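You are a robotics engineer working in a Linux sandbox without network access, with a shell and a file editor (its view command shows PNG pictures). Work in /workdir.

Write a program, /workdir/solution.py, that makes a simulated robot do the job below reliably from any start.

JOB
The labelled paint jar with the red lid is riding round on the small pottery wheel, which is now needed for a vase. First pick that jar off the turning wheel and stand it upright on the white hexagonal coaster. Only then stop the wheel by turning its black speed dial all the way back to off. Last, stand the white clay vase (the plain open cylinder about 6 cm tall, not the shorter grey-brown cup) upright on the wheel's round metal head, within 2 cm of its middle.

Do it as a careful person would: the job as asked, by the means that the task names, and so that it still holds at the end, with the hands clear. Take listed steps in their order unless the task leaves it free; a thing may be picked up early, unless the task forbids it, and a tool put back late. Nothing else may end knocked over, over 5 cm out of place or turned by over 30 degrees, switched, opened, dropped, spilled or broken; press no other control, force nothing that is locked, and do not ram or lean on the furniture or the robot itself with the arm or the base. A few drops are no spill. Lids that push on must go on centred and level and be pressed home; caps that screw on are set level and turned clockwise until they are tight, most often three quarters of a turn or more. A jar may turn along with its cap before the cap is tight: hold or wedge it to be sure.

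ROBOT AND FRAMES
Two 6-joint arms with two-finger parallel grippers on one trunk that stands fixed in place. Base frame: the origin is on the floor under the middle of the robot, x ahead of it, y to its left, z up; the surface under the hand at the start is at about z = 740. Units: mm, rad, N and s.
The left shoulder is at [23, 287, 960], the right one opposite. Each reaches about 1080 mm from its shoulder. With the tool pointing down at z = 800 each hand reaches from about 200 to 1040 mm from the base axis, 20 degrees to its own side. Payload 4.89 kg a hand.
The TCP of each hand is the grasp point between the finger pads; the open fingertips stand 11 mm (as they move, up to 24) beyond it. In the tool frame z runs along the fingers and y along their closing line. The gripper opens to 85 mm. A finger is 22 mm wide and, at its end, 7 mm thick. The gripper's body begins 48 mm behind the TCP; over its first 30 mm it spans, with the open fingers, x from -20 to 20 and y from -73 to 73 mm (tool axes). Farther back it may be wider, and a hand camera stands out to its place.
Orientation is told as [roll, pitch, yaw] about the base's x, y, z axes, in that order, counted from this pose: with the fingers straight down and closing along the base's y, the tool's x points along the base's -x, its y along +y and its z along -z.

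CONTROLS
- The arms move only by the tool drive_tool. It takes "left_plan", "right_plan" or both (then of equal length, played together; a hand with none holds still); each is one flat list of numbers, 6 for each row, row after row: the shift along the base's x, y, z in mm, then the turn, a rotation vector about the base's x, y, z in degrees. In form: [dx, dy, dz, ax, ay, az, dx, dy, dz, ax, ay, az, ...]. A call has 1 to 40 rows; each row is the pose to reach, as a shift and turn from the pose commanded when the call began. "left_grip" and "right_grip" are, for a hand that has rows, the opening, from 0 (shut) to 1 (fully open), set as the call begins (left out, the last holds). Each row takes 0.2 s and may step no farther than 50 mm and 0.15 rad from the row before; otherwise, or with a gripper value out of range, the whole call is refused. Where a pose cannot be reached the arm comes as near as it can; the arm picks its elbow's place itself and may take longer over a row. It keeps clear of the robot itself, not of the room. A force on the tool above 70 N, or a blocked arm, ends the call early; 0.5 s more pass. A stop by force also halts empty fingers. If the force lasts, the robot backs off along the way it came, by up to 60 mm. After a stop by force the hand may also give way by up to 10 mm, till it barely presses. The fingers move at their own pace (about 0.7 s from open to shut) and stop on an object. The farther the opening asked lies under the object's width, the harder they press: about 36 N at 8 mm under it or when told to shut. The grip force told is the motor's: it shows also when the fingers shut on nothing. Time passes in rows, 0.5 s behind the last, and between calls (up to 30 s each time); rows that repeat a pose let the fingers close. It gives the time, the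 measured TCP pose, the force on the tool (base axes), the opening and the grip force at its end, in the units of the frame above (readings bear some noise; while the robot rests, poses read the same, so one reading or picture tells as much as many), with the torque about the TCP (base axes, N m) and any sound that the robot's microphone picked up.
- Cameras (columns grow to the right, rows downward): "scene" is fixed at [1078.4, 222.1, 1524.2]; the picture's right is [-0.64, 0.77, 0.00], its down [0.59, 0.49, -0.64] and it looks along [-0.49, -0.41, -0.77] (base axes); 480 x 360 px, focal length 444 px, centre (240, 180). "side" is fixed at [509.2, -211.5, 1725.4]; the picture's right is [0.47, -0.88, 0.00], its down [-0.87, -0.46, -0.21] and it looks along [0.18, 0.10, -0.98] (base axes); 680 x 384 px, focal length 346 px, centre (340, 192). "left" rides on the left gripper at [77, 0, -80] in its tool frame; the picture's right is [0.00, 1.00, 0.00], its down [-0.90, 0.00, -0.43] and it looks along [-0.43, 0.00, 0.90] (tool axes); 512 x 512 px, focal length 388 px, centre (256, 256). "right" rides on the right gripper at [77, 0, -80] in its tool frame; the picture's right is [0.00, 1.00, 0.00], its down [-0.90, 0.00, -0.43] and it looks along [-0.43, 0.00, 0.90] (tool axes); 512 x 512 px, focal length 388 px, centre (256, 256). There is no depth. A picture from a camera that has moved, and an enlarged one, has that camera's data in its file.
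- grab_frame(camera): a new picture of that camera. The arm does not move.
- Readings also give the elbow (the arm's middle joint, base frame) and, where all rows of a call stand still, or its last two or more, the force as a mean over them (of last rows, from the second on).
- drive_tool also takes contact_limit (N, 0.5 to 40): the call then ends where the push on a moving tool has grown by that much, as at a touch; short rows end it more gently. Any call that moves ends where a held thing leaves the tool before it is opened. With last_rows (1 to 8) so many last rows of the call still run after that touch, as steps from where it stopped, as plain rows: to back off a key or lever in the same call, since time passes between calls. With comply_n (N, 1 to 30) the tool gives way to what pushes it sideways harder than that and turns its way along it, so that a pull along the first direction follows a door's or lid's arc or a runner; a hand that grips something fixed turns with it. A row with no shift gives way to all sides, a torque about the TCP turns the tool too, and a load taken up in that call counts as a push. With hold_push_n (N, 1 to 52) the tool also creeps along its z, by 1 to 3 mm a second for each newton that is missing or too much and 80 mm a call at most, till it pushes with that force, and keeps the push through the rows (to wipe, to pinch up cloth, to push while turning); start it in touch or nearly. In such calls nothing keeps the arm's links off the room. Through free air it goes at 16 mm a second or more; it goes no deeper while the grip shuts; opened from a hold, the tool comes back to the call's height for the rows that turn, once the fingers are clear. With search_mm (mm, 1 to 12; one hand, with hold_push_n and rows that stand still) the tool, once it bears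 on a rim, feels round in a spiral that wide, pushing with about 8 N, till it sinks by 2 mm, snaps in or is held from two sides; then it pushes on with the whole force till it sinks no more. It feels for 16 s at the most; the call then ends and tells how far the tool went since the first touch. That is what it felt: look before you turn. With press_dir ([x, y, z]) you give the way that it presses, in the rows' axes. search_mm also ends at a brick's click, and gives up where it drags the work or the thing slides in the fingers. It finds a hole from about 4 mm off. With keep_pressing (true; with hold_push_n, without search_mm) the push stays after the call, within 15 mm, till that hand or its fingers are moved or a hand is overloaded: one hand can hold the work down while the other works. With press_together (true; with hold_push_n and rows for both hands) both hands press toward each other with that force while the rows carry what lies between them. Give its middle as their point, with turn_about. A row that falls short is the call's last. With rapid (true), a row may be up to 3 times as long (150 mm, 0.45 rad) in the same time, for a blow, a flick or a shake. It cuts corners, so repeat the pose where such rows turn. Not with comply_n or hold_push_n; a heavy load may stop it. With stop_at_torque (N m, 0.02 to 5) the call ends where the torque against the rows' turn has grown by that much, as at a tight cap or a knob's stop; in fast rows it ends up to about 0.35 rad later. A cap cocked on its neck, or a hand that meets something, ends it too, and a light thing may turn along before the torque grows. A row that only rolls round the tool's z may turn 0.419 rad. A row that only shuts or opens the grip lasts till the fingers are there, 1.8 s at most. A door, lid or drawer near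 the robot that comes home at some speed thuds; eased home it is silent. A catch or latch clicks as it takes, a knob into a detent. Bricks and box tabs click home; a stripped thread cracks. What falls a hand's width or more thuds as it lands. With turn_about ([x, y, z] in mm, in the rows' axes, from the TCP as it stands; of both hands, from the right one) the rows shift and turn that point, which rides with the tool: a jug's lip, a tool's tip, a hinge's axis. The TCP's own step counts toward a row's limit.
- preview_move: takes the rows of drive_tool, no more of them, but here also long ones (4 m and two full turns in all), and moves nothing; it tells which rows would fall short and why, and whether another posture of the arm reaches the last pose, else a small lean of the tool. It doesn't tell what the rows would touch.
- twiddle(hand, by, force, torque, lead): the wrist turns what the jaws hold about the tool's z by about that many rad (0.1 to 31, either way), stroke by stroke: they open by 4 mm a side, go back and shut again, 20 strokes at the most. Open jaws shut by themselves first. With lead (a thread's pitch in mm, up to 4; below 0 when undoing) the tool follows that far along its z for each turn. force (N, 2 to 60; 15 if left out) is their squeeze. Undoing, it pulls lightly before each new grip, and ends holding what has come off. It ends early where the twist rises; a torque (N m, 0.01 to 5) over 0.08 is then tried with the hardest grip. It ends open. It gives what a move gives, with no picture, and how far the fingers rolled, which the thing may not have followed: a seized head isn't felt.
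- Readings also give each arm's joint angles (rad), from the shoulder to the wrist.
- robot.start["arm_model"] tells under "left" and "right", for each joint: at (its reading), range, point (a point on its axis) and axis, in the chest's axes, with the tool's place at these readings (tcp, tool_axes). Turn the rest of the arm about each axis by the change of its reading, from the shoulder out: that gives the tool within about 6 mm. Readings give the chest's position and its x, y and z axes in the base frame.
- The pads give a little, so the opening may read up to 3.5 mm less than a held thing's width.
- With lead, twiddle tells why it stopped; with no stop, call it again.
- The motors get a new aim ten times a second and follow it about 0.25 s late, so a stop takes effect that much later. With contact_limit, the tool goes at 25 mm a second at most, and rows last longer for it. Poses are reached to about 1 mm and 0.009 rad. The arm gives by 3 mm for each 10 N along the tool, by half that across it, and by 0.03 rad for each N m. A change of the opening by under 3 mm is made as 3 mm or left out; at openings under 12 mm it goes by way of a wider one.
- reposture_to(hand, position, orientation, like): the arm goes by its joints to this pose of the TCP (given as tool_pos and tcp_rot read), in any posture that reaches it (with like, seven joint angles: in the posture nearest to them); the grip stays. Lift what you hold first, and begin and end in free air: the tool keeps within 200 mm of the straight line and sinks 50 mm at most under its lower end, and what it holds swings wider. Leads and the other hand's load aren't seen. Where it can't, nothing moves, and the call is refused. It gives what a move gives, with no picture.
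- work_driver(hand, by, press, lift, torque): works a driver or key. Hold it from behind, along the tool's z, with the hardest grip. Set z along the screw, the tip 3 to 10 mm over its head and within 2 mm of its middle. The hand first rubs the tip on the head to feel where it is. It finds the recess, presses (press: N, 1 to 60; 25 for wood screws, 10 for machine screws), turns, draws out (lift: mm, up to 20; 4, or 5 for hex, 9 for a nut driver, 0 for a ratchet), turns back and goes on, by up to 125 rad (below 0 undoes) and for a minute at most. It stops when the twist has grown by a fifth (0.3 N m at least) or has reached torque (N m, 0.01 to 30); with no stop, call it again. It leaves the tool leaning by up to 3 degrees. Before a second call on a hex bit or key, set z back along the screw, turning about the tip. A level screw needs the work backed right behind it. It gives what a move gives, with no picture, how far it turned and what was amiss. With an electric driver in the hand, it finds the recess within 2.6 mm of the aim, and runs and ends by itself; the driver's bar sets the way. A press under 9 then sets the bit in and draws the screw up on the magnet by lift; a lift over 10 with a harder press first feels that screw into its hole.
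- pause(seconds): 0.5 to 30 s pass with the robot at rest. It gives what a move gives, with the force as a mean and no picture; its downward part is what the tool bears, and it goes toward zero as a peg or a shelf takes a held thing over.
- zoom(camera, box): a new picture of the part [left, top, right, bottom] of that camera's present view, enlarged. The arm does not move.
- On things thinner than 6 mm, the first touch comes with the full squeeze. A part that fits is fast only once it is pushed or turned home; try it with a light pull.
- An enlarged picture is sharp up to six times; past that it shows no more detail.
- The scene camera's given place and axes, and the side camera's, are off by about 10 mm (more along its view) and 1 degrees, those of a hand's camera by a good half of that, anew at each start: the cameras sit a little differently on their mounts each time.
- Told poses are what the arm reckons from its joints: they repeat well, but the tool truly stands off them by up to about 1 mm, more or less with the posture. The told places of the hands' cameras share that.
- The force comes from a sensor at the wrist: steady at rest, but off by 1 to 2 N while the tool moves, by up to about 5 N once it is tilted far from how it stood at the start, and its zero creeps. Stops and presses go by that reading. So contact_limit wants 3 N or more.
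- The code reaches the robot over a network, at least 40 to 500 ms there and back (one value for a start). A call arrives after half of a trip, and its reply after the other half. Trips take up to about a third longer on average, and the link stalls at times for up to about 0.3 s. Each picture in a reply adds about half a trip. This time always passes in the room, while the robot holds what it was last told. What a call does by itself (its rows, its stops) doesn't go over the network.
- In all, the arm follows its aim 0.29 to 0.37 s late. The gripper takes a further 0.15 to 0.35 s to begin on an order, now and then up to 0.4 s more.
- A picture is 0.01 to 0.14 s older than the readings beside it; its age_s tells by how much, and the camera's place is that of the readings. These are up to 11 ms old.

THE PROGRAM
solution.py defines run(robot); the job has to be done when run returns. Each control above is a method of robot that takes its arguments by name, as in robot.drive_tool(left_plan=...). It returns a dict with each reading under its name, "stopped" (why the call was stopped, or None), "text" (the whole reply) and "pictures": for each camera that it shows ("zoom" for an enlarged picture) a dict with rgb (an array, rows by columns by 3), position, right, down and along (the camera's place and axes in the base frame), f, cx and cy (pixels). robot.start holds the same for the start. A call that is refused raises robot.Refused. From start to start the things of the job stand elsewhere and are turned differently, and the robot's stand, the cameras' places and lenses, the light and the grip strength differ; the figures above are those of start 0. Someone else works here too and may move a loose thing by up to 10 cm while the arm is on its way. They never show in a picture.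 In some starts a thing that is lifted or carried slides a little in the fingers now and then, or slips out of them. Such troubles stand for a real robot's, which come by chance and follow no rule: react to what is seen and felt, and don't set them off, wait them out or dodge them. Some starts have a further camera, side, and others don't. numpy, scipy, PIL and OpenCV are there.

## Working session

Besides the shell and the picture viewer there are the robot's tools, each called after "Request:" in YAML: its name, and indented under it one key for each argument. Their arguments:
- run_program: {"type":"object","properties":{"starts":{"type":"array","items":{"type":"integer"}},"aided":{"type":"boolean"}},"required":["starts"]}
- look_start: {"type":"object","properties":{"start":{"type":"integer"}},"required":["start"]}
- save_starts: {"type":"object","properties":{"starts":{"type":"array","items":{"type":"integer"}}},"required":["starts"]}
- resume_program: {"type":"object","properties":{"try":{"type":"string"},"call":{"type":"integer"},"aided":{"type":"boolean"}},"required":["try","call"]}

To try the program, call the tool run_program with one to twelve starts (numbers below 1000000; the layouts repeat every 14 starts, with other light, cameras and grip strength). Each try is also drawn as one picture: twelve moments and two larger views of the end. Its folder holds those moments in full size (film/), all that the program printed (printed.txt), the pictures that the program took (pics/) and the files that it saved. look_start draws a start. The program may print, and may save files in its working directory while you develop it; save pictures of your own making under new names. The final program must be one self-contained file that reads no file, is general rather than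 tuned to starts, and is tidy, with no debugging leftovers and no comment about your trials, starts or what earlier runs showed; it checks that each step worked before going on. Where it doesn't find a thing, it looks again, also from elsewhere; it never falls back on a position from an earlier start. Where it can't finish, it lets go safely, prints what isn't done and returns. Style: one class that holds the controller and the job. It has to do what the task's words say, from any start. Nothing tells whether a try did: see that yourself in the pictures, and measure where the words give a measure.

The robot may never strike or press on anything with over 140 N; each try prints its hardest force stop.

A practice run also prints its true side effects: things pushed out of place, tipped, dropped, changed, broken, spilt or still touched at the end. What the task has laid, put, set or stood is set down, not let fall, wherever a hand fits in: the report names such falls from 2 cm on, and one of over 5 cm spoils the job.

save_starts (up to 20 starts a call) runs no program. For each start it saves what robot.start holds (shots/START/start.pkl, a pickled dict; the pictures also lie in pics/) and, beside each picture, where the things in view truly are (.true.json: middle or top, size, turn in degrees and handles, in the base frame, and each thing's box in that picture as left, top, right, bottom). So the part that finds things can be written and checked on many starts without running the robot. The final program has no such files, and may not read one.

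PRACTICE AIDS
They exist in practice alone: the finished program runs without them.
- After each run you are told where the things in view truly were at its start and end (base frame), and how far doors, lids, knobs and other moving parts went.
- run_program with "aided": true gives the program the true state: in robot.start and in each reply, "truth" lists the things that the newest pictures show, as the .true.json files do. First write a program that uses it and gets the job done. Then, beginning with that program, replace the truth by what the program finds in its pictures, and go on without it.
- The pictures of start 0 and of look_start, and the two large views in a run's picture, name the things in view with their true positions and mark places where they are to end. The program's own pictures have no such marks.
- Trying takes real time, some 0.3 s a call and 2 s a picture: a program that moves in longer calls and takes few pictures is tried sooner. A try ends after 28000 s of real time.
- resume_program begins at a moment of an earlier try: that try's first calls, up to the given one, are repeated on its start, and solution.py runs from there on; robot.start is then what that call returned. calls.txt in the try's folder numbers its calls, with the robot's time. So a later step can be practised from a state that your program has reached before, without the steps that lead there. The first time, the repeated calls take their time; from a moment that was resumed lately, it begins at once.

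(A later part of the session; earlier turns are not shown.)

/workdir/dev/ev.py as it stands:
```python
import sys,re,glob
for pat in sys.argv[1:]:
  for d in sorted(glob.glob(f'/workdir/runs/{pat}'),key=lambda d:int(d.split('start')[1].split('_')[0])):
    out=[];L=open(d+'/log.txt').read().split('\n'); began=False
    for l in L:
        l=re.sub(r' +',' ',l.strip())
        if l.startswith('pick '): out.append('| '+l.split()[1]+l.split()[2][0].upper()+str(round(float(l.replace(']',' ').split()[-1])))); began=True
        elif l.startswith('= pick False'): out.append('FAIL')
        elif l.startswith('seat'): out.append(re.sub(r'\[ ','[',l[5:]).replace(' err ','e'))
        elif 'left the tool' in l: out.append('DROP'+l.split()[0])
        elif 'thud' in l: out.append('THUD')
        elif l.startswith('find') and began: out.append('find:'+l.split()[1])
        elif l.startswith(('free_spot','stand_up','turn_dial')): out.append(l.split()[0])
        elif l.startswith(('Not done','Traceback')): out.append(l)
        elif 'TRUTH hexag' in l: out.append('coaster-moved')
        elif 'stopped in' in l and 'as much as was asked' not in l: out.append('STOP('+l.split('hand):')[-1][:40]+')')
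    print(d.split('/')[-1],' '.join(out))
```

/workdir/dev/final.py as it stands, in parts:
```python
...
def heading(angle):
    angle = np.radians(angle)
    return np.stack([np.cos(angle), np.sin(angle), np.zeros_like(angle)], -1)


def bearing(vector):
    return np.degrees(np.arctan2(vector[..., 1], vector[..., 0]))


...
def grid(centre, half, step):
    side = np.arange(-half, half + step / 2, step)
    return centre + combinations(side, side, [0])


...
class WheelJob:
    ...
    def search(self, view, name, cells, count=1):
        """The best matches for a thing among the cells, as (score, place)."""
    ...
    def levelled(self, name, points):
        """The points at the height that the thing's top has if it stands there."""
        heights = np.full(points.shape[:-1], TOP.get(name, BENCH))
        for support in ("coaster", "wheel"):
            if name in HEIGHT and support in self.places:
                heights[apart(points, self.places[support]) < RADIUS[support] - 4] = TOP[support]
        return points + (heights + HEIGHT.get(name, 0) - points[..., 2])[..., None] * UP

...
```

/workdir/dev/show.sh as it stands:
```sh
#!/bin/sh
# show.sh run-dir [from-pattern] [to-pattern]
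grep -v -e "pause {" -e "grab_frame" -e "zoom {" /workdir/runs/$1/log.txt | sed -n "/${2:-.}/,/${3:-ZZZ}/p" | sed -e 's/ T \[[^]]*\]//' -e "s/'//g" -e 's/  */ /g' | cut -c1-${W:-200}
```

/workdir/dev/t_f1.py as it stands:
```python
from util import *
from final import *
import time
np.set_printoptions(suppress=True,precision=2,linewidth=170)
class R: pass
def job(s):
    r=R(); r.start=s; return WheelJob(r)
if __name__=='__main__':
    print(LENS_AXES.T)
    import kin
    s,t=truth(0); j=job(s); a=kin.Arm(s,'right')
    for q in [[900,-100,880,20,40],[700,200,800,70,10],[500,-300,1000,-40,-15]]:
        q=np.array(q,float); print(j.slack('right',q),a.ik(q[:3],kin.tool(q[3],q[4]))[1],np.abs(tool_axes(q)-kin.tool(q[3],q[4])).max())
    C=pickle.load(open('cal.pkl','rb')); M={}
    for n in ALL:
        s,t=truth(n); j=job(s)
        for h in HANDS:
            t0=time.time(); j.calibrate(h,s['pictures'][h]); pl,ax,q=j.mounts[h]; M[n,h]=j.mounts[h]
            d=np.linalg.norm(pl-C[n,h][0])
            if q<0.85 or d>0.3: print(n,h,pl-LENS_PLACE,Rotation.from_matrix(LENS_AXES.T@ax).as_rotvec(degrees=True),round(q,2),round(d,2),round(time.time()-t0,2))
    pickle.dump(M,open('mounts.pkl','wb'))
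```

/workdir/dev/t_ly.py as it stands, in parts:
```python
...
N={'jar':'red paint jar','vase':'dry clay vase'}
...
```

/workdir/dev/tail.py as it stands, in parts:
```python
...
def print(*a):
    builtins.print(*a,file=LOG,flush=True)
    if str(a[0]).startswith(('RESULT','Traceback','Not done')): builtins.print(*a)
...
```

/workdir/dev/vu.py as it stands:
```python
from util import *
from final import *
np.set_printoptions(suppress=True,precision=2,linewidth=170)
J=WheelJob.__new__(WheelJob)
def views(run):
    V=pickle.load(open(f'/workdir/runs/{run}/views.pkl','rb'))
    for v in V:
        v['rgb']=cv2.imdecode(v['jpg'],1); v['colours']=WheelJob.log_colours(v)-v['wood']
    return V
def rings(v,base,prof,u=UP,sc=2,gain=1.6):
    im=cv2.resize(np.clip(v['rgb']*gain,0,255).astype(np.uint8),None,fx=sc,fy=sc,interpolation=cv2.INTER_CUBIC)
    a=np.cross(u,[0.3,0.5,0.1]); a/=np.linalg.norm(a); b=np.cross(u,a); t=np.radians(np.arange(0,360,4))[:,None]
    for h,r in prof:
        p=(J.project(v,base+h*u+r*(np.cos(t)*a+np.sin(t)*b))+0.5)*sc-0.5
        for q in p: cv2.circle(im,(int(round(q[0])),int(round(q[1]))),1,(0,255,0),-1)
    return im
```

```bash
cd /workdir; W=170 sh dev/show.sh 009_start8 | head -150
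```

```text
 mount left [-3.7 2.8 -9.2] 0.97
 mount right [ 7.1 -1.2 -0.1] 1.01
find vase
 search vase z 803 [(1.0, [846.5, 343.0]), (0.84, [708.4, -581.1]), (0.66, [1028.7, -333.0])] err [ -0.5 -19. ]
 search vase z 803 [(0.67, [881.8, -495.0]), (0.6, [707.0, -383.2]), (0.48, [725.8, -438.5])] err [ 34.8 -857. ]
 search vase z 803 [(0.99, [844.0, 361.4]), (0.59, [936.4, 32.8]), (0.54, [1001.6, 41.4])] err [-3. -0.6]
 search vase z 803 [(0.99, [847.2, 354.2]), (0.7, [1365.2, 134.9]), (0.61, [1024.8, -369.0])] err [ 0.2 -7.8]
park left
 #1 t=6.1 l rows=11 {left_grip: 1.0} -> [ 420.2 479.9 1090. 0. 0. ] F [0.4 0.1 0. ] open 85.2 0.0 
 #2 t=10.5 r rows=18 {right_grip: 1.0} -> [ 735.3 258.8 1029.5 37.3 24. ] F [ 0.3 -1. -0.4] open 85.2 0.0 
 search vase z 803 [(0.99, [847.2, 362.5]), (0.46, [961.4, 186.8])] err [0.2 0.5]
find coaster
 search coaster z 747 [(0.98, [674.8, 58.0]), (0.77, [1039.1, -481.3]), (0.74, [571.2, -301.5])] err [ -6.2 -26. ]
 search coaster z 747 [(0.82, [584.1, -267.8]), (0.81, [1032.8, -70.7]), (0.72, [797.8, -204.1])] err [ -96.9 -351.8]
 search coaster z 747 [(1.0, [679.1, 83.9]), (0.61, [1194.8, 298.6]), (0.5, [625.9, 277.0])] err [-1.9 -0.1]
 search coaster z 747 [(0.99, [680.8, 80.0]), (0.8, [583.0, -267.5]), (0.61, [650.8, -207.3])] err [-0.2 -4. ]
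 #5 t=20.8 r rows=7 {right_grip: 1.0} -> [ 670.3 78.7 1031.1 29.3 -6. ] F [ 0.4 0.5 -0.3] open 85.2 0.1 
 search coaster z 747 [(1.0, [681.7, 84.5]), (0.42, [802.9, -23.4])] err [0.7 0.5]
find wheel
 search jar z 905 [(0.94, [990.4, -112.9]), (0.44, [995.7, -80.0]), (0.43, [594.3, -456.1])] err [ 12.4 -43.9]
 search jar z 905 [(0.09, [502.9, -200.8]), (0.08, [424.0, -271.0]), (0.07, [500.2, -150.4])] err [-475.1 -131.8]
 search jar z 905 [(0.18, [928.6, 111.2]), (0.11, [960.2, 145.7]), (0.07, [605.9, 377.2])] err [-49.4 180.2]
 search jar z 905 [(0.96, [990.5, -90.9]), (0.43, [957.1, -90.4]), (0.23, [1066.0, -22.7])] err [ 12.5 -21.9]
 #8 t=26.9 r rows=11 {right_grip: 1.0} -> [ 766.1 -137.3 1029.8 11.7 42. ] F [0. 0.6 0.2] open 85.2 0.0 
 search wheel z 842 [(0.83, [977.5, -84.5]), (0.54, [845.2, -51.2])] err [1.5 0.5]
read_dial
 #11 t=31.6 r rows=11 {right_grip: 1.0} -> [853.6 -74.1 979.4 -4.3 6.8] F [-0.1 -0.4 0.8] open 85.2 0.1 
 search dial z 792 [(0.99, [902.1, -9.8]), (0.56, [1049.9, -1.3])] err [0.1 1.2]
 search dial z 792 [(0.99, [901.9, -9.8]), (0.99, [902.3, -9.5])] err [-0.1 1.2]
 pointer to turn 60.5 clarity 1.31
 = read_dial 60.54779811248406
inspect wheel
 #15 t=35.8 r rows=7 {right_grip: 1.0} -> [951. -90.6 961.5 12. 18.1] F [-0.2 -0.1 0.6] open 85.2 0.0 
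 search wheel z 842 [(0.83, [976.5, -83.1]), (0.54, [1077.0, -86.4])] err [0.5 1.9]
transfer jar coaster 7
pick jar right [976.5 -83.1 878.4 12.3 30. ]
 #18 t=40.2 r rows=6 {right_grip: 1.0} -> [938. -90.9 949.2 12.1 30.1] F [0.3 0.4 0.4] open 85.2 0.0 
 search wheel z 842 [(0.8, [976.3, -83.1]), (0.51, [1066.9, -74.1])] err [0.3 1.9]
 #21 t=48.0 r rows=27 {contact_limit: 8} -> [976. -83.3 878.1 12.6 30.1] F [-0.4 0.1 0.2] open 85.2 0.0 
 TRUTH orbit 14.1
 #22 t=49.7 r rows=4 {right_grip: 0.96} -> [976. -83.4 878.1 12.6 30.1] F [-0.2 0.2 -0.1] open 82.4 0.1 
 #23 t=51.3 r rows=4 {right_grip: 0.92} -> [976. -83.4 878.1 12.6 30.1] F [-0.4 -0.1 0.1] open 78.4 0.1 
 TRUTH orbit 11.0
 #24 t=53.0 r rows=4 {right_grip: 0.88} -> [976. -83.4 878.2 12.6 30.1] F [-0.2 -0.1 0. ] open 75.2 0.1 
 TRUTH orbit 10.2
 #25 t=54.6 r rows=4 {right_grip: 0.84} -> [976. -83.4 878.2 12.6 30.1] F [-0.4 0.4 0. ] open 72.4 0.0 
 TRUTH orbit 7.8
 #26 t=56.4 r rows=3 {right_grip: 0.0} -> [976. -83.5 878.2 12.6 30. ] F [0.1 0.6 0.5] open 53.6 29.9 
 TRUTH orbit 7.3
 #27 t=58.3 r rows=5 {} -> [975.8 -83.4 908. 12.6 30. ] F [ 0.2 0.4 -1.7] open 53.6 29.5 
 TRUTH red paint jar [983. -83. 902.] tilt 0 now None
 = pick True
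set_down jar [681.7 84.5 810.4] coaster
 #28 t=62.3 r rows=16 {} -> [682.1 84.4 853.2 29.3 30. ] F [ 1.2 -0.5 -0.5] open 53.2 28.6 
 TRUTH red paint jar [689. 88. 847.] tilt 0 now None
 seat [18.6 21. ] err [10.8 -6. ]
 search coaster z 747 [(0.99, [680.7, 84.2]), (0.4, [779.1, 215.2])] err [-0.3 0.2]
 #31 t=68.1 r rows=16 {contact_limit: 6} -> [666. 75.6 801.5 29.3 30. ] F [ 0.5 -0.8 -0.9] open 53.2 28.9 
 TRUTH red paint jar [672. 79. 795.] tilt 0 now None
 #32 t=71.9 r rows=19 {contact_limit: 4} -> [664.8 75.3 783.1 29.2 30.2] F [ 1.5 -0.5 1.7] open 53.2 28.2 stopped in row 15 (right hand): the force on the tool changed by
 TRUTH red paint jar [672. 79. 777.] tilt 0 now None
let_go
 #33 t=73.7 r rows=2 {right_grip: 0.74} -> [664.8 75.3 783.1 29.2 30.2] F [ 0.9 -0.6 0.6] open 63.6 0.0 
 #34 t=75.6 r rows=2 {right_grip: 1.0} -> [664.8 75.3 783.1 29.2 30.2] F [ 0.9 -0.7 0.7] open 85.2 0.0 
 #35 t=78.2 r rows=9 {} -> [630.2 55.5 852.9 29.4 30.1] F [ 0.8 -1.3 -0.7] open 85.2 0.0 
inspect jar
 #36 t=81.3 r rows=11 {right_grip: 1.0} -> [680.5 84.6 960.4 29.7 -6.1] F [-0.8 -0.1 -0.2] open 85.2 0.1 
 search jar z 810 [(0.99, [670.8, 78.1]), (0.19, [651.6, 53.1])] err [-0.2 -0.9]
 search coaster z 747 [(0.42, [598.8, 138.6]), (0.38, [800.4, -19.3])] err [-82.2 54.6]
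pick jar right [670.8 78.1 783.4 29.4 30. ]
 #39 t=86.7 r rows=11 {right_grip: 1.0} -> [635.9 58.4 853.2 29.2 30. ] F [ 0.9 -1. 0.7] open 85.2 0.1 
 search jar z 810 [(0.94, [671.2, 78.3]), (0.41, [637.5, 67.8])] err [ 0.2 -0.7]
 #42 t=93.5 r rows=22 {contact_limit: 8} -> [671.2 78.3 782.8 29.2 30. ] F [ 1.1 -0.1 0.3] open 85.2 0.1 
 #43 t=96.1 r rows=3 {right_grip: 0.0} -> [671.2 78.3 783. 29.5 30. ] F [ 0.8 -0.2 0.4] open 52.8 30.0 
 #44 t=98.0 r rows=5 {} -> [671.4 78.4 813. 29.5 30. ] F [ 0.1 -0.7 -2.2] open 52.8 29.7 
 TRUTH red paint jar [672. 78. 807.] tilt 1 now None
 = pick True
set_down jar [680.7 84.2 810.4] coaster
 #45 t=100.2 r rows=10 {} -> [680.1 84. 910.4 29.5 30.1] F [ 0.7 -0.4 0.5] open 0.0 9.4 stopped in row 7 (right hand): the held thing left the tool heard: thud
 TRUTH red paint jar [667. 96. 777.] tilt 1 now None
let_go
 #46 t=101.9 r rows=2 {right_grip: 0.12} -> [679.9 83.9 910.5 29.5 30.2] F [ 0.7 -0.6 0. ] open 10.0 0.1 
 #47 t=103.9 r rows=2 {right_grip: 1.0} -> [680. 83.9 910.5 29.5 30.2] F [ 0.6 -0.3 0. ] open 85.2 0.0 
 #48 t=106.6 r rows=9 {} -> [645.5 63.7 980.8 29.5 30.2] F [ 1.1 -0.5 -0.9] open 85.2 0.1 
inspect jar
 #49 t=109.2 r rows=9 {right_grip: 1.0} -> [695.1 93.7 959.8 29.4 -6.1] F [-0.2 0.1 -0.5] open 85.2 0.1 
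 search jar z 810 [(0.99, [666.0, 95.3]), (0.15, [659.4, 123.9])] err [-1. -0.7]
 search coaster z 747 [(0.91, [681.3, 85.0]), (0.41, [597.4, 136.5])] err [0.3 1. ]
pick jar right [666. 95.3 783.4 30.7 30. ]
 #52 t=114.6 r rows=11 {right_grip: 1.0} -> [631.4 74.5 853.2 31.1 29.7] F [ 0.4 -0.7 0.3] open 85.2 0.1 
 search jar z 810 [(0.9, [666.6, 95.2]), (0.46, [633.4, 80.6])] err [-0.4 -0.8]
 #55 t=121.4 r rows=22 {contact_limit: 8} -> [667. 95.5 783.3 30.6 30.2] F [ 1.4 -0.8 0.7] open 85.2 0.1 
 #56 t=123.4 r rows=3 {right_grip: 0.0} -> [666.9 95.5 783.4 30.6 30.2] F [ 1.4 -0.6 0.7] open 52.8 29.8 
 #57 t=125.3 r rows=5 {} -> [667. 95.4 812.9 30.6 30.2] F [ 0.7 -0.9 -1.6] open 52.8 30.1 
 TRUTH red paint jar [667. 95. 806.] tilt 1 now None
 = pick True
set_down jar [680.7 84.2 810.4] coaster
 #58 t=128.2 r rows=10 {} -> [680.3 83.2 853.7 29.5 30.2] F [ 0.8 0.1 -1.3] open 52.8 29.7 
 TRUTH red paint jar [680. 83. 847.] tilt 1 now None
 seat [ 5.9 23.6] err [ 6.4 -2.9]
 search coaster z 747 [(0.99, [681.0, 84.5]), (0.41, [611.7, 123.5])] err [-0. 0.5]
 #61 t=133.7 r rows=15 {contact_limit: 6} -> [676.1 82.2 798.8 29.5 30.1] F [ 1.3 0. -0.7] open 52.8 30.4 
 TRUTH red paint jar [676. 81. 792.] tilt 1 now None
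 #62 t=137.1 r rows=19 {contact_limit: 4} -> [675.4 81.5 783.3 29.5 30.1] F [ 1.4 -0.1 0.6] open 52.8 29.4 stopped in row 13 (right hand): the force on the tool changed b
 TRUTH red paint jar [675. 81. 777.] tilt 1 now None
let_go
 #63 t=138.8 r rows=2 {right_grip: 0.74} -> [675.4 81.5 783.3 29.5 30.1] F [ 1.2 -0.4 0.2] open 63.2 0.1 
 #64 t=140.4 r rows=2 {right_grip: 1.0} -> [675.6 81.3 783.3 29.3 30.2] F [ 1.5 -0.2 0.2] open 85.2 0.0 
 #65 t=143.1 r rows=9 {} -> [640. 61.5 852.9 29.3 30.2] F [ 1.7 -0.6 -0.4] open 85.2 0.1 
inspect jar
 #66 t=146.1 r rows=11 {right_grip: 1.0} -> [691.4 90.5 960.2 29.5 -5.9] F [-1. -0.8 -0.6] open 85.2 0.0 
 search jar z 810 [(0.99, [674.6, 80.6]), (0.13, [582.3, 169.8])] err [-0.4 -0.4]
 search coaster z 747 [(0.43, [595.6, 135.0]), (0.38, [802.2, -22.0])] err [-85.4 51. ]
pick jar right [674.6 80.6 783.4 29.4 30. ]
 #69 t=151.5 r rows=11 {right_grip: 1.0} -> [639.6 61.5 853. 29.6 30. ] F [ 1. -0.8 -0.2] open 85.2 0.0 
 search jar z 810 [(0.95, [675.3, 80.5]), (0.41, [646.7, 70.8])] err [ 0.3 -0.5]
 #72 t=158.3 r rows=22 {contact_limit: 8} -> [675.4 79.9 783.5 29.6 30. ] F [ 1.4 -0.6 0.5] open 85.2 0.0 
 #73 t=161.0 r rows=3 {right_grip: 0.0} -> [675.4 79.9 783.7 29.3 30. ] F [ 1. -1.5 -0.5] open 52.8 29.8 
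 #74 t=162.8 r rows=5 {} -> [675.6 79.9 813.5 29.3 30. ] F [ 0.7 -0.7 -1.7] open 52.8 29.1 
 TRUTH red paint jar [676. 80. 807.] tilt 1 now None
 = pick True
set_down jar [681. 84.5 810.4] coaster
 #75 t=165.7 r rows=10 {} -> [680.7 84.8 853. 29.3 30.1] F [ 0.9 -0.5 -1. ] open 52.0 28.6 
 TRUTH red paint jar [681. 85. 846.] tilt 2 now None
 seat [12.3 18.5] err [12. -7.7]
 search coaster z 747 [(0.99, [680.7, 84.5]), (0.38, [774.2, 212.2])] err [-0.3 0.5]
 #78 t=171.1 r rows=14 {contact_limit: 6} -> [670.7 78.5 803.7 29.3 30. ] F [ 0.5 -1. -0.9] open 52.0 27.6 
 TRUTH red paint jar [671. 78. 796.] tilt 2 now None
 #79 t=175.1 r rows=19 {contact_limit: 4} -> [670.6 78.3 784.3 29.9 29.9] F [ 1.5 -0.6 0.7] open 52.0 27.6 stopped in row 16 (right hand): the force on the tool changed b
 TRUTH red paint jar [671. 78. 777.] tilt 2 now None
let_go
 #80 t=176.7 r rows=2 {right_grip: 0.73} -> [670.6 78.3 784.3 29.7 29.9] F [ 0.6 -0.7 0.3] open 62.4 0.0 
 #81 t=178.5 r rows=2 {right_grip: 1.0} -> [670.5 78.3 784.3 29.9 29.9] F [ 0.8 -0.5 0.3] open 85.2 0.0 
 #82 t=181.2 r rows=9 {} -> [635.3 58.5 853.5 29.7 29.6] F [ 0.8 -0.3 -0.9] open 85.2 0.1 
inspect jar
 #83 t=184.2 r rows=11 {right_grip: 1.0} -> [685.5 86.7 960.4 29.5 -5.7] F [-1.2 0. 0. ] open 85.2 0.0 
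 search jar z 810 [(0.99, [670.4, 77.5]), (0.13, [557.9, 151.4])] err [-0.6 -0.5]
 search coaster z 747 [(0.39, [595.4, 135.6]), (0.38, [799.9, -19.3])] err [-85.6 51.6]
pick jar right [670.4 77.5 783.4 29.4 30. ]
 #86 t=189.8 r rows=11 {right_grip: 1.0} -> [635.7 58.2 853.5 29.6 29.6] F [ 0.8 -0.4 0.4] open 85.2 0.0 
 search jar z 810 [(0.94, [670.6, 77.6]), (0.41, [633.9, 48.4])] err [-0.4 -0.4]
 #89 t=196.6 r rows=22 {contact_limit: 8} -> [671.1 77.6 783.6 29.1 30.1] F [ 1.1 -0.6 -0.3] open 85.2 0.1 
 #90 t=199.3 r rows=3 {right_grip: 0.0} -> [671.2 77.5 783.9 29.1 30.1] F [ 1.6 -0.6 -0.5] open 52.0 29.5 
 #91 t=201.1 r rows=5 {} -> [671. 77.3 813.6 29. 30.1] F [ 0.9 -0.8 -1.8] open 52.0 29.5 
 TRUTH red paint jar [671. 77. 807.] tilt 1 now None
 = pick True
set_down jar [680.7 84.5 810.4] coaster
 #92 t=203.9 r rows=10 {} -> [680.2 84.8 853.3 29.6 30.1] F [ 1. -0.9 -0.6] open 52.0 29.6 
 TRUTH red paint jar [681. 85. 846.] tilt 1 now None
 seat [13.2 18.3] err [12.5 -8. ]
```

```bash
cd /workdir; ls runs | cut -d_ -f1 | uniq -c | tr '\n' ' '; echo; python dev/ev.py '010_*' '011_*' 2>&1 | cut -c1-260; diff <(sed -n '/def score_held_jar/,/def score_lying/p' runs/009_start8/solution.py) <(sed -n '/def score_held_jar/,/def score_lying/p' dev/final.py); sed -n 1,30p dev/held2.py
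```

```text
      1 002       4 003       1 006       6 007       4 008      10 009       1 010       1 011       6 012       3 013       4 014       6 015       6 016       7 017 
010_start8 DROP#4 DROPRESULT
011_start8 
0a1,6
>     def score_held_jar(self, view, tops):
>         lid, gap, collar, neck, foot, below = (redness(self.ring(view, "jar", tops, UP, depth))
>                                                for depth in (11.6, 14, 16.3, 19.2, 56.3, 59.8))
>         return self.vote(np.hstack([(lid - gap) / 0.3, (collar - np.maximum(gap, neck)) / 0.3, (foot - below) / 0.15]))
> 
>     def score_lying(self, view, name, tops, axis, margin):
from held import *
from t_f1 import job
def old():
    out=[]
    cases={0:[(13,491,-202,847),(14,394,-221,1023),(17,517,-197,815),(18,421,-216,993)],1:[(13,473,-51,847)],2:[(13,309,282,848)],13:[(13,756,140,825),(14,560,26,1000),(17,761,171,846)]}
    for n,cs in cases.items():
        V=views(f'008_start{n}'); j=job(load(n)[0])
        for i,*c in cs:
            v=V[i]; lp,la,_=j.mounts[v['camera']]; R=v['axes']@la.T; p=v['place']-R@lp
            out.append(dict(v,pose=np.r_[p,wrap(bearing(R[:,1])-90),0],top=np.array(c)+[0,0,33.4],tag=f'008/{n}/{i}',held='jar'))
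    return out
def score(self,view,tops,mode):
    def red(angles,depths,swell=0.0):
        return redness(self.read(view,self.project(view,self.surface(view,'jar',tops,UP,angles,depths,swell))))
    arc=np.linspace(-50,50,7)
    lid,gap,ring,neck,foot,below=(red(arc,np.full(7,d)) for d in (11.6,14,16.3,19.2,56.3,59.8))
    bands=[self.vote((lid-gap)/0.3),self.vote((ring-np.maximum(gap,neck))/0.3),self.vote((foot-below)/0.15)]
    flank=np.degrees(np.arccos(np.minimum(RADIUS['jar']/apart(tops,view['place']),1)))[:,None]*np.repeat([1,-1],4)
    depths=np.tile([6,8,10,12.],2)
    fl=self.vote((red(flank,depths,-0.8)-red(flank,depths,0.8))/0.2)
    return np.mean(bands+[fl]*mode,0)
if __name__=='__main__':
  C=[v for v in held_cases(sys.argv[1:] or ('009_*',)) if v['held']=='jar']+old(); E=[]
  for v in C:
    pose=v['pose']; axes=np.array([heading(pose[3]),UP])
    tops=pose[:3]+combinations(np.arange(-30,31,1.0),27+np.arange(-42,9,0.5))@axes
    row=[]
    for mode in (0,1):
        s=score(J,v,tops,mode); top=tops[s>s.max()-0.04].mean(0); row+=[s.max(),*(axes@(top-v['top']))]
    E.append(row); print(v['tag'],(axes@(v['top']-pose[:3])).round(1),np.array(row))
```

```bash
cd /workdir; python dev/ev.py '007_*' '008_*' '009_*' 2>&1 | cut -c1-330; grep -h "TRUTH.*tilt [3-9][0-9]" runs/00[789]_*/log.txt | head -20
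```

```text
Traceback (most recent call last):
  File "/workdir/dev/ev.py", line 4, in <module>
    out=[];L=open(d+'/log.txt').read().split('\n'); began=False
             ~~~~^^^^^^^^^^^^^^
FileNotFoundError: [Errno 2] No such file or directory: '/workdir/runs/007_start0/log.txt'
      TRUTH red paint jar [ 545. -265.  767.] tilt 90 now None
      TRUTH red paint jar [ 542. -250.  767.] tilt 90 now None
      TRUTH art brush [ 787. -557.  866.] tilt 87 now None
      TRUTH art brush [ 775. -554.  866.] tilt 84 now None
```

```bash
cd /workdir; python dev/ev.py '008_*' '009_*' 2>&1 | cut -c1-330; grep -l "TRUTH.*jar.*tilt [3-9][0-9]" runs/00[89]_*/log.txt; for r in 009_start3 009_start4 009_start5 009_start6 009_start7 009_start9 009_start10 009_start11 009_start12 008_start0 008_start13; do grep -h -A1 "left the tool" runs/$r/log.txt | sed -e 's/ T \[[^]]*\]//' -e 's/  */ /g' | cut -c1-220; done
```

```text
008_start0 | jarR30 find:coaster | jarR30 find:coaster | jarR30 DROP#68 find:jar Traceback (most recent call last):
008_start1 | jarR35 turn_dial | vaseL50
008_start2 | jarL30 turn_dial | vaseL0 FAIL | vaseL0
008_start13 | jarR45 find:coaster | jarL30 turn_dial free_spot | vaseL8 | vaseR45
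009_start3 | jarL35 [10. 25.1]e[0. -0.5] turn_dial | vaseL35 [10.5 16.7]e[6.7 -4.8] | vaseL35 [8. 18.2]e[3.8 -3.5]
009_start4 | jarR30 DROP#29 | jarL30 [2.2 26.7]e[1.6 0.1] turn_dial | vaseR22 [1.1 22. ]e[1.2 -0.9]
009_start5 | jarL30 [11.9 22.2]e[4.1 -3.2] turn_dial | vaseL0 [3.9 17.2]e[2.2 -5.6]
009_start6 | jarL30 [8.4 27.3]e[0.4 -0.4] turn_dial | vaseL0 FAIL | vaseL0 [2.4 19. ]e[0.3 -2.8]
009_start7 | jarR30 [5. 22.]e[7.5 -4.9] | jarL30 [4.2 26. ]e[2.4 -0.3] turn_dial | vaseL45 [15.2 14.7]e[14.5 -6.5] | vaseR22 [2. -9.9]e[1.3 -2.7]
009_start8 | jarR30 [18.6 21. ]e[10.8 -6. ] | jarR30 DROP#45 | jarR30 [5.9 23.6]e[6.4 -2.9] | jarR30 [12.3 18.5]e[12. -7.7] | jarR30 [13.2 18.3]e[12.5 -8. ] | jarR30 [10.3 -2.1]e[0.6 -0. ] turn_dial | vaseL45 [7.9 21.4]e[3.4 0. ]
009_start9 | jarR38 [18.9 23.1]e[10.9 -5.2] | jarR30 [3.9 24.8]e[2.7 -1.8] turn_dial STOP( the torque grew by the amount asked) turn_dial | vaseL52 [8.5 23.4]e[3.8 1.1]
009_start10 | jarR30 [-9. 27.2]e[0.9 -0.1] turn_dial | vaseR25 [2.4 10. ]e[1.5 -3.1]
009_start11 | jarR30 [-4.8 24.8]e[1.6 -2.2] turn_dial | vaseR22 [1. 22.]e[1. -1.4]
009_start12 | jarR30 [-0.9 26.1]e[1.6 -0.9] turn_dial | vaseL45 [0. 22.]e[-6.8 0.5]
runs/008_start0/log.txt
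 #29 t=65.8 r rows=17 {} -> [851.2 92.4 920.2 24.7 30.4] F [-0.1 -1. 0.1] open 0.0 18.1 stopped in row 9 (right hand): the held thing left the tool 
 TRUTH red paint jar [865. 54. 771.] tilt 2 now None
 #68 t=153.8 r rows=11 {} -> [ 510.9 -197.2 909.9 10.9 30.2] F [ 0. -0.2 -0.9] open 0.0 18.2 stopped in row 7 (right hand): the held thing left the tool heard: thud
 TRUTH red paint jar [ 545. -265. 767.] tilt 90 now None
```

```bash
cd /workdir/dev; cat > t_conf.py <<'EOF'
from t_ly import *
J.places={}
for r in ['012_start14','012_start16','012_start19','012_start24','012_start25']:
    for v in views(r):
        if 'lying' not in v: continue
        name,az,T=v['lying']; c=np.array(T[N[name]]['centre'])
        if name=='jar': az=bearing(np.array(T['red paint jar lid']['centre'])-c)
        s=v['place']-c; s/=np.linalg.norm(s)
        sc,p=J.search(v,name,J.levelled(name,grid(c,90,3.0)))[0]
        print(r[-2:],name,'slant %.0f facing %+.2f upright %.2f'%(np.degrees(np.arccos(s[2])),s@heading(az),sc))
EOF
python t_conf.py | sort -k8 -r | head -24
```

```text
24 jar slant 23 facing +0.29 upright 0.72
14 vase slant 41 facing -0.66 upright 0.72
24 jar slant 54 facing +0.67 upright 0.71
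16 jar slant 43 facing +0.54 upright 0.70
19 jar slant 43 facing -0.68 upright 0.68
19 jar slant 45 facing +0.45 upright 0.66
16 jar slant 41 facing -0.65 upright 0.64
24 jar slant 16 facing +0.09 upright 0.58
14 jar slant 54 facing +0.65 upright 0.56
25 vase slant 54 facing +0.67 upright 0.54
24 vase slant 44 facing +0.70 upright 0.52
19 jar slant 13 facing -0.22 upright 0.52
24 vase slant 6 facing +0.01 upright 0.51
19 vase slant 6 facing -0.04 upright 0.51
19 jar slant 4 facing -0.07 upright 0.51
16 jar slant 10 facing -0.17 upright 0.51
14 vase slant 44 facing +0.70 upright 0.51
16 vase slant 43 facing +0.61 upright 0.50
16 jar slant 7 facing -0.13 upright 0.50
24 vase slant 9 facing -0.00 upright 0.49
24 vase slant 7 facing -0.00 upright 0.49
24 vase slant 43 facing -0.68 upright 0.49
19 vase slant 12 facing -0.12 upright 0.49
19 vase slant 9 facing +0.07 upright 0.48
```

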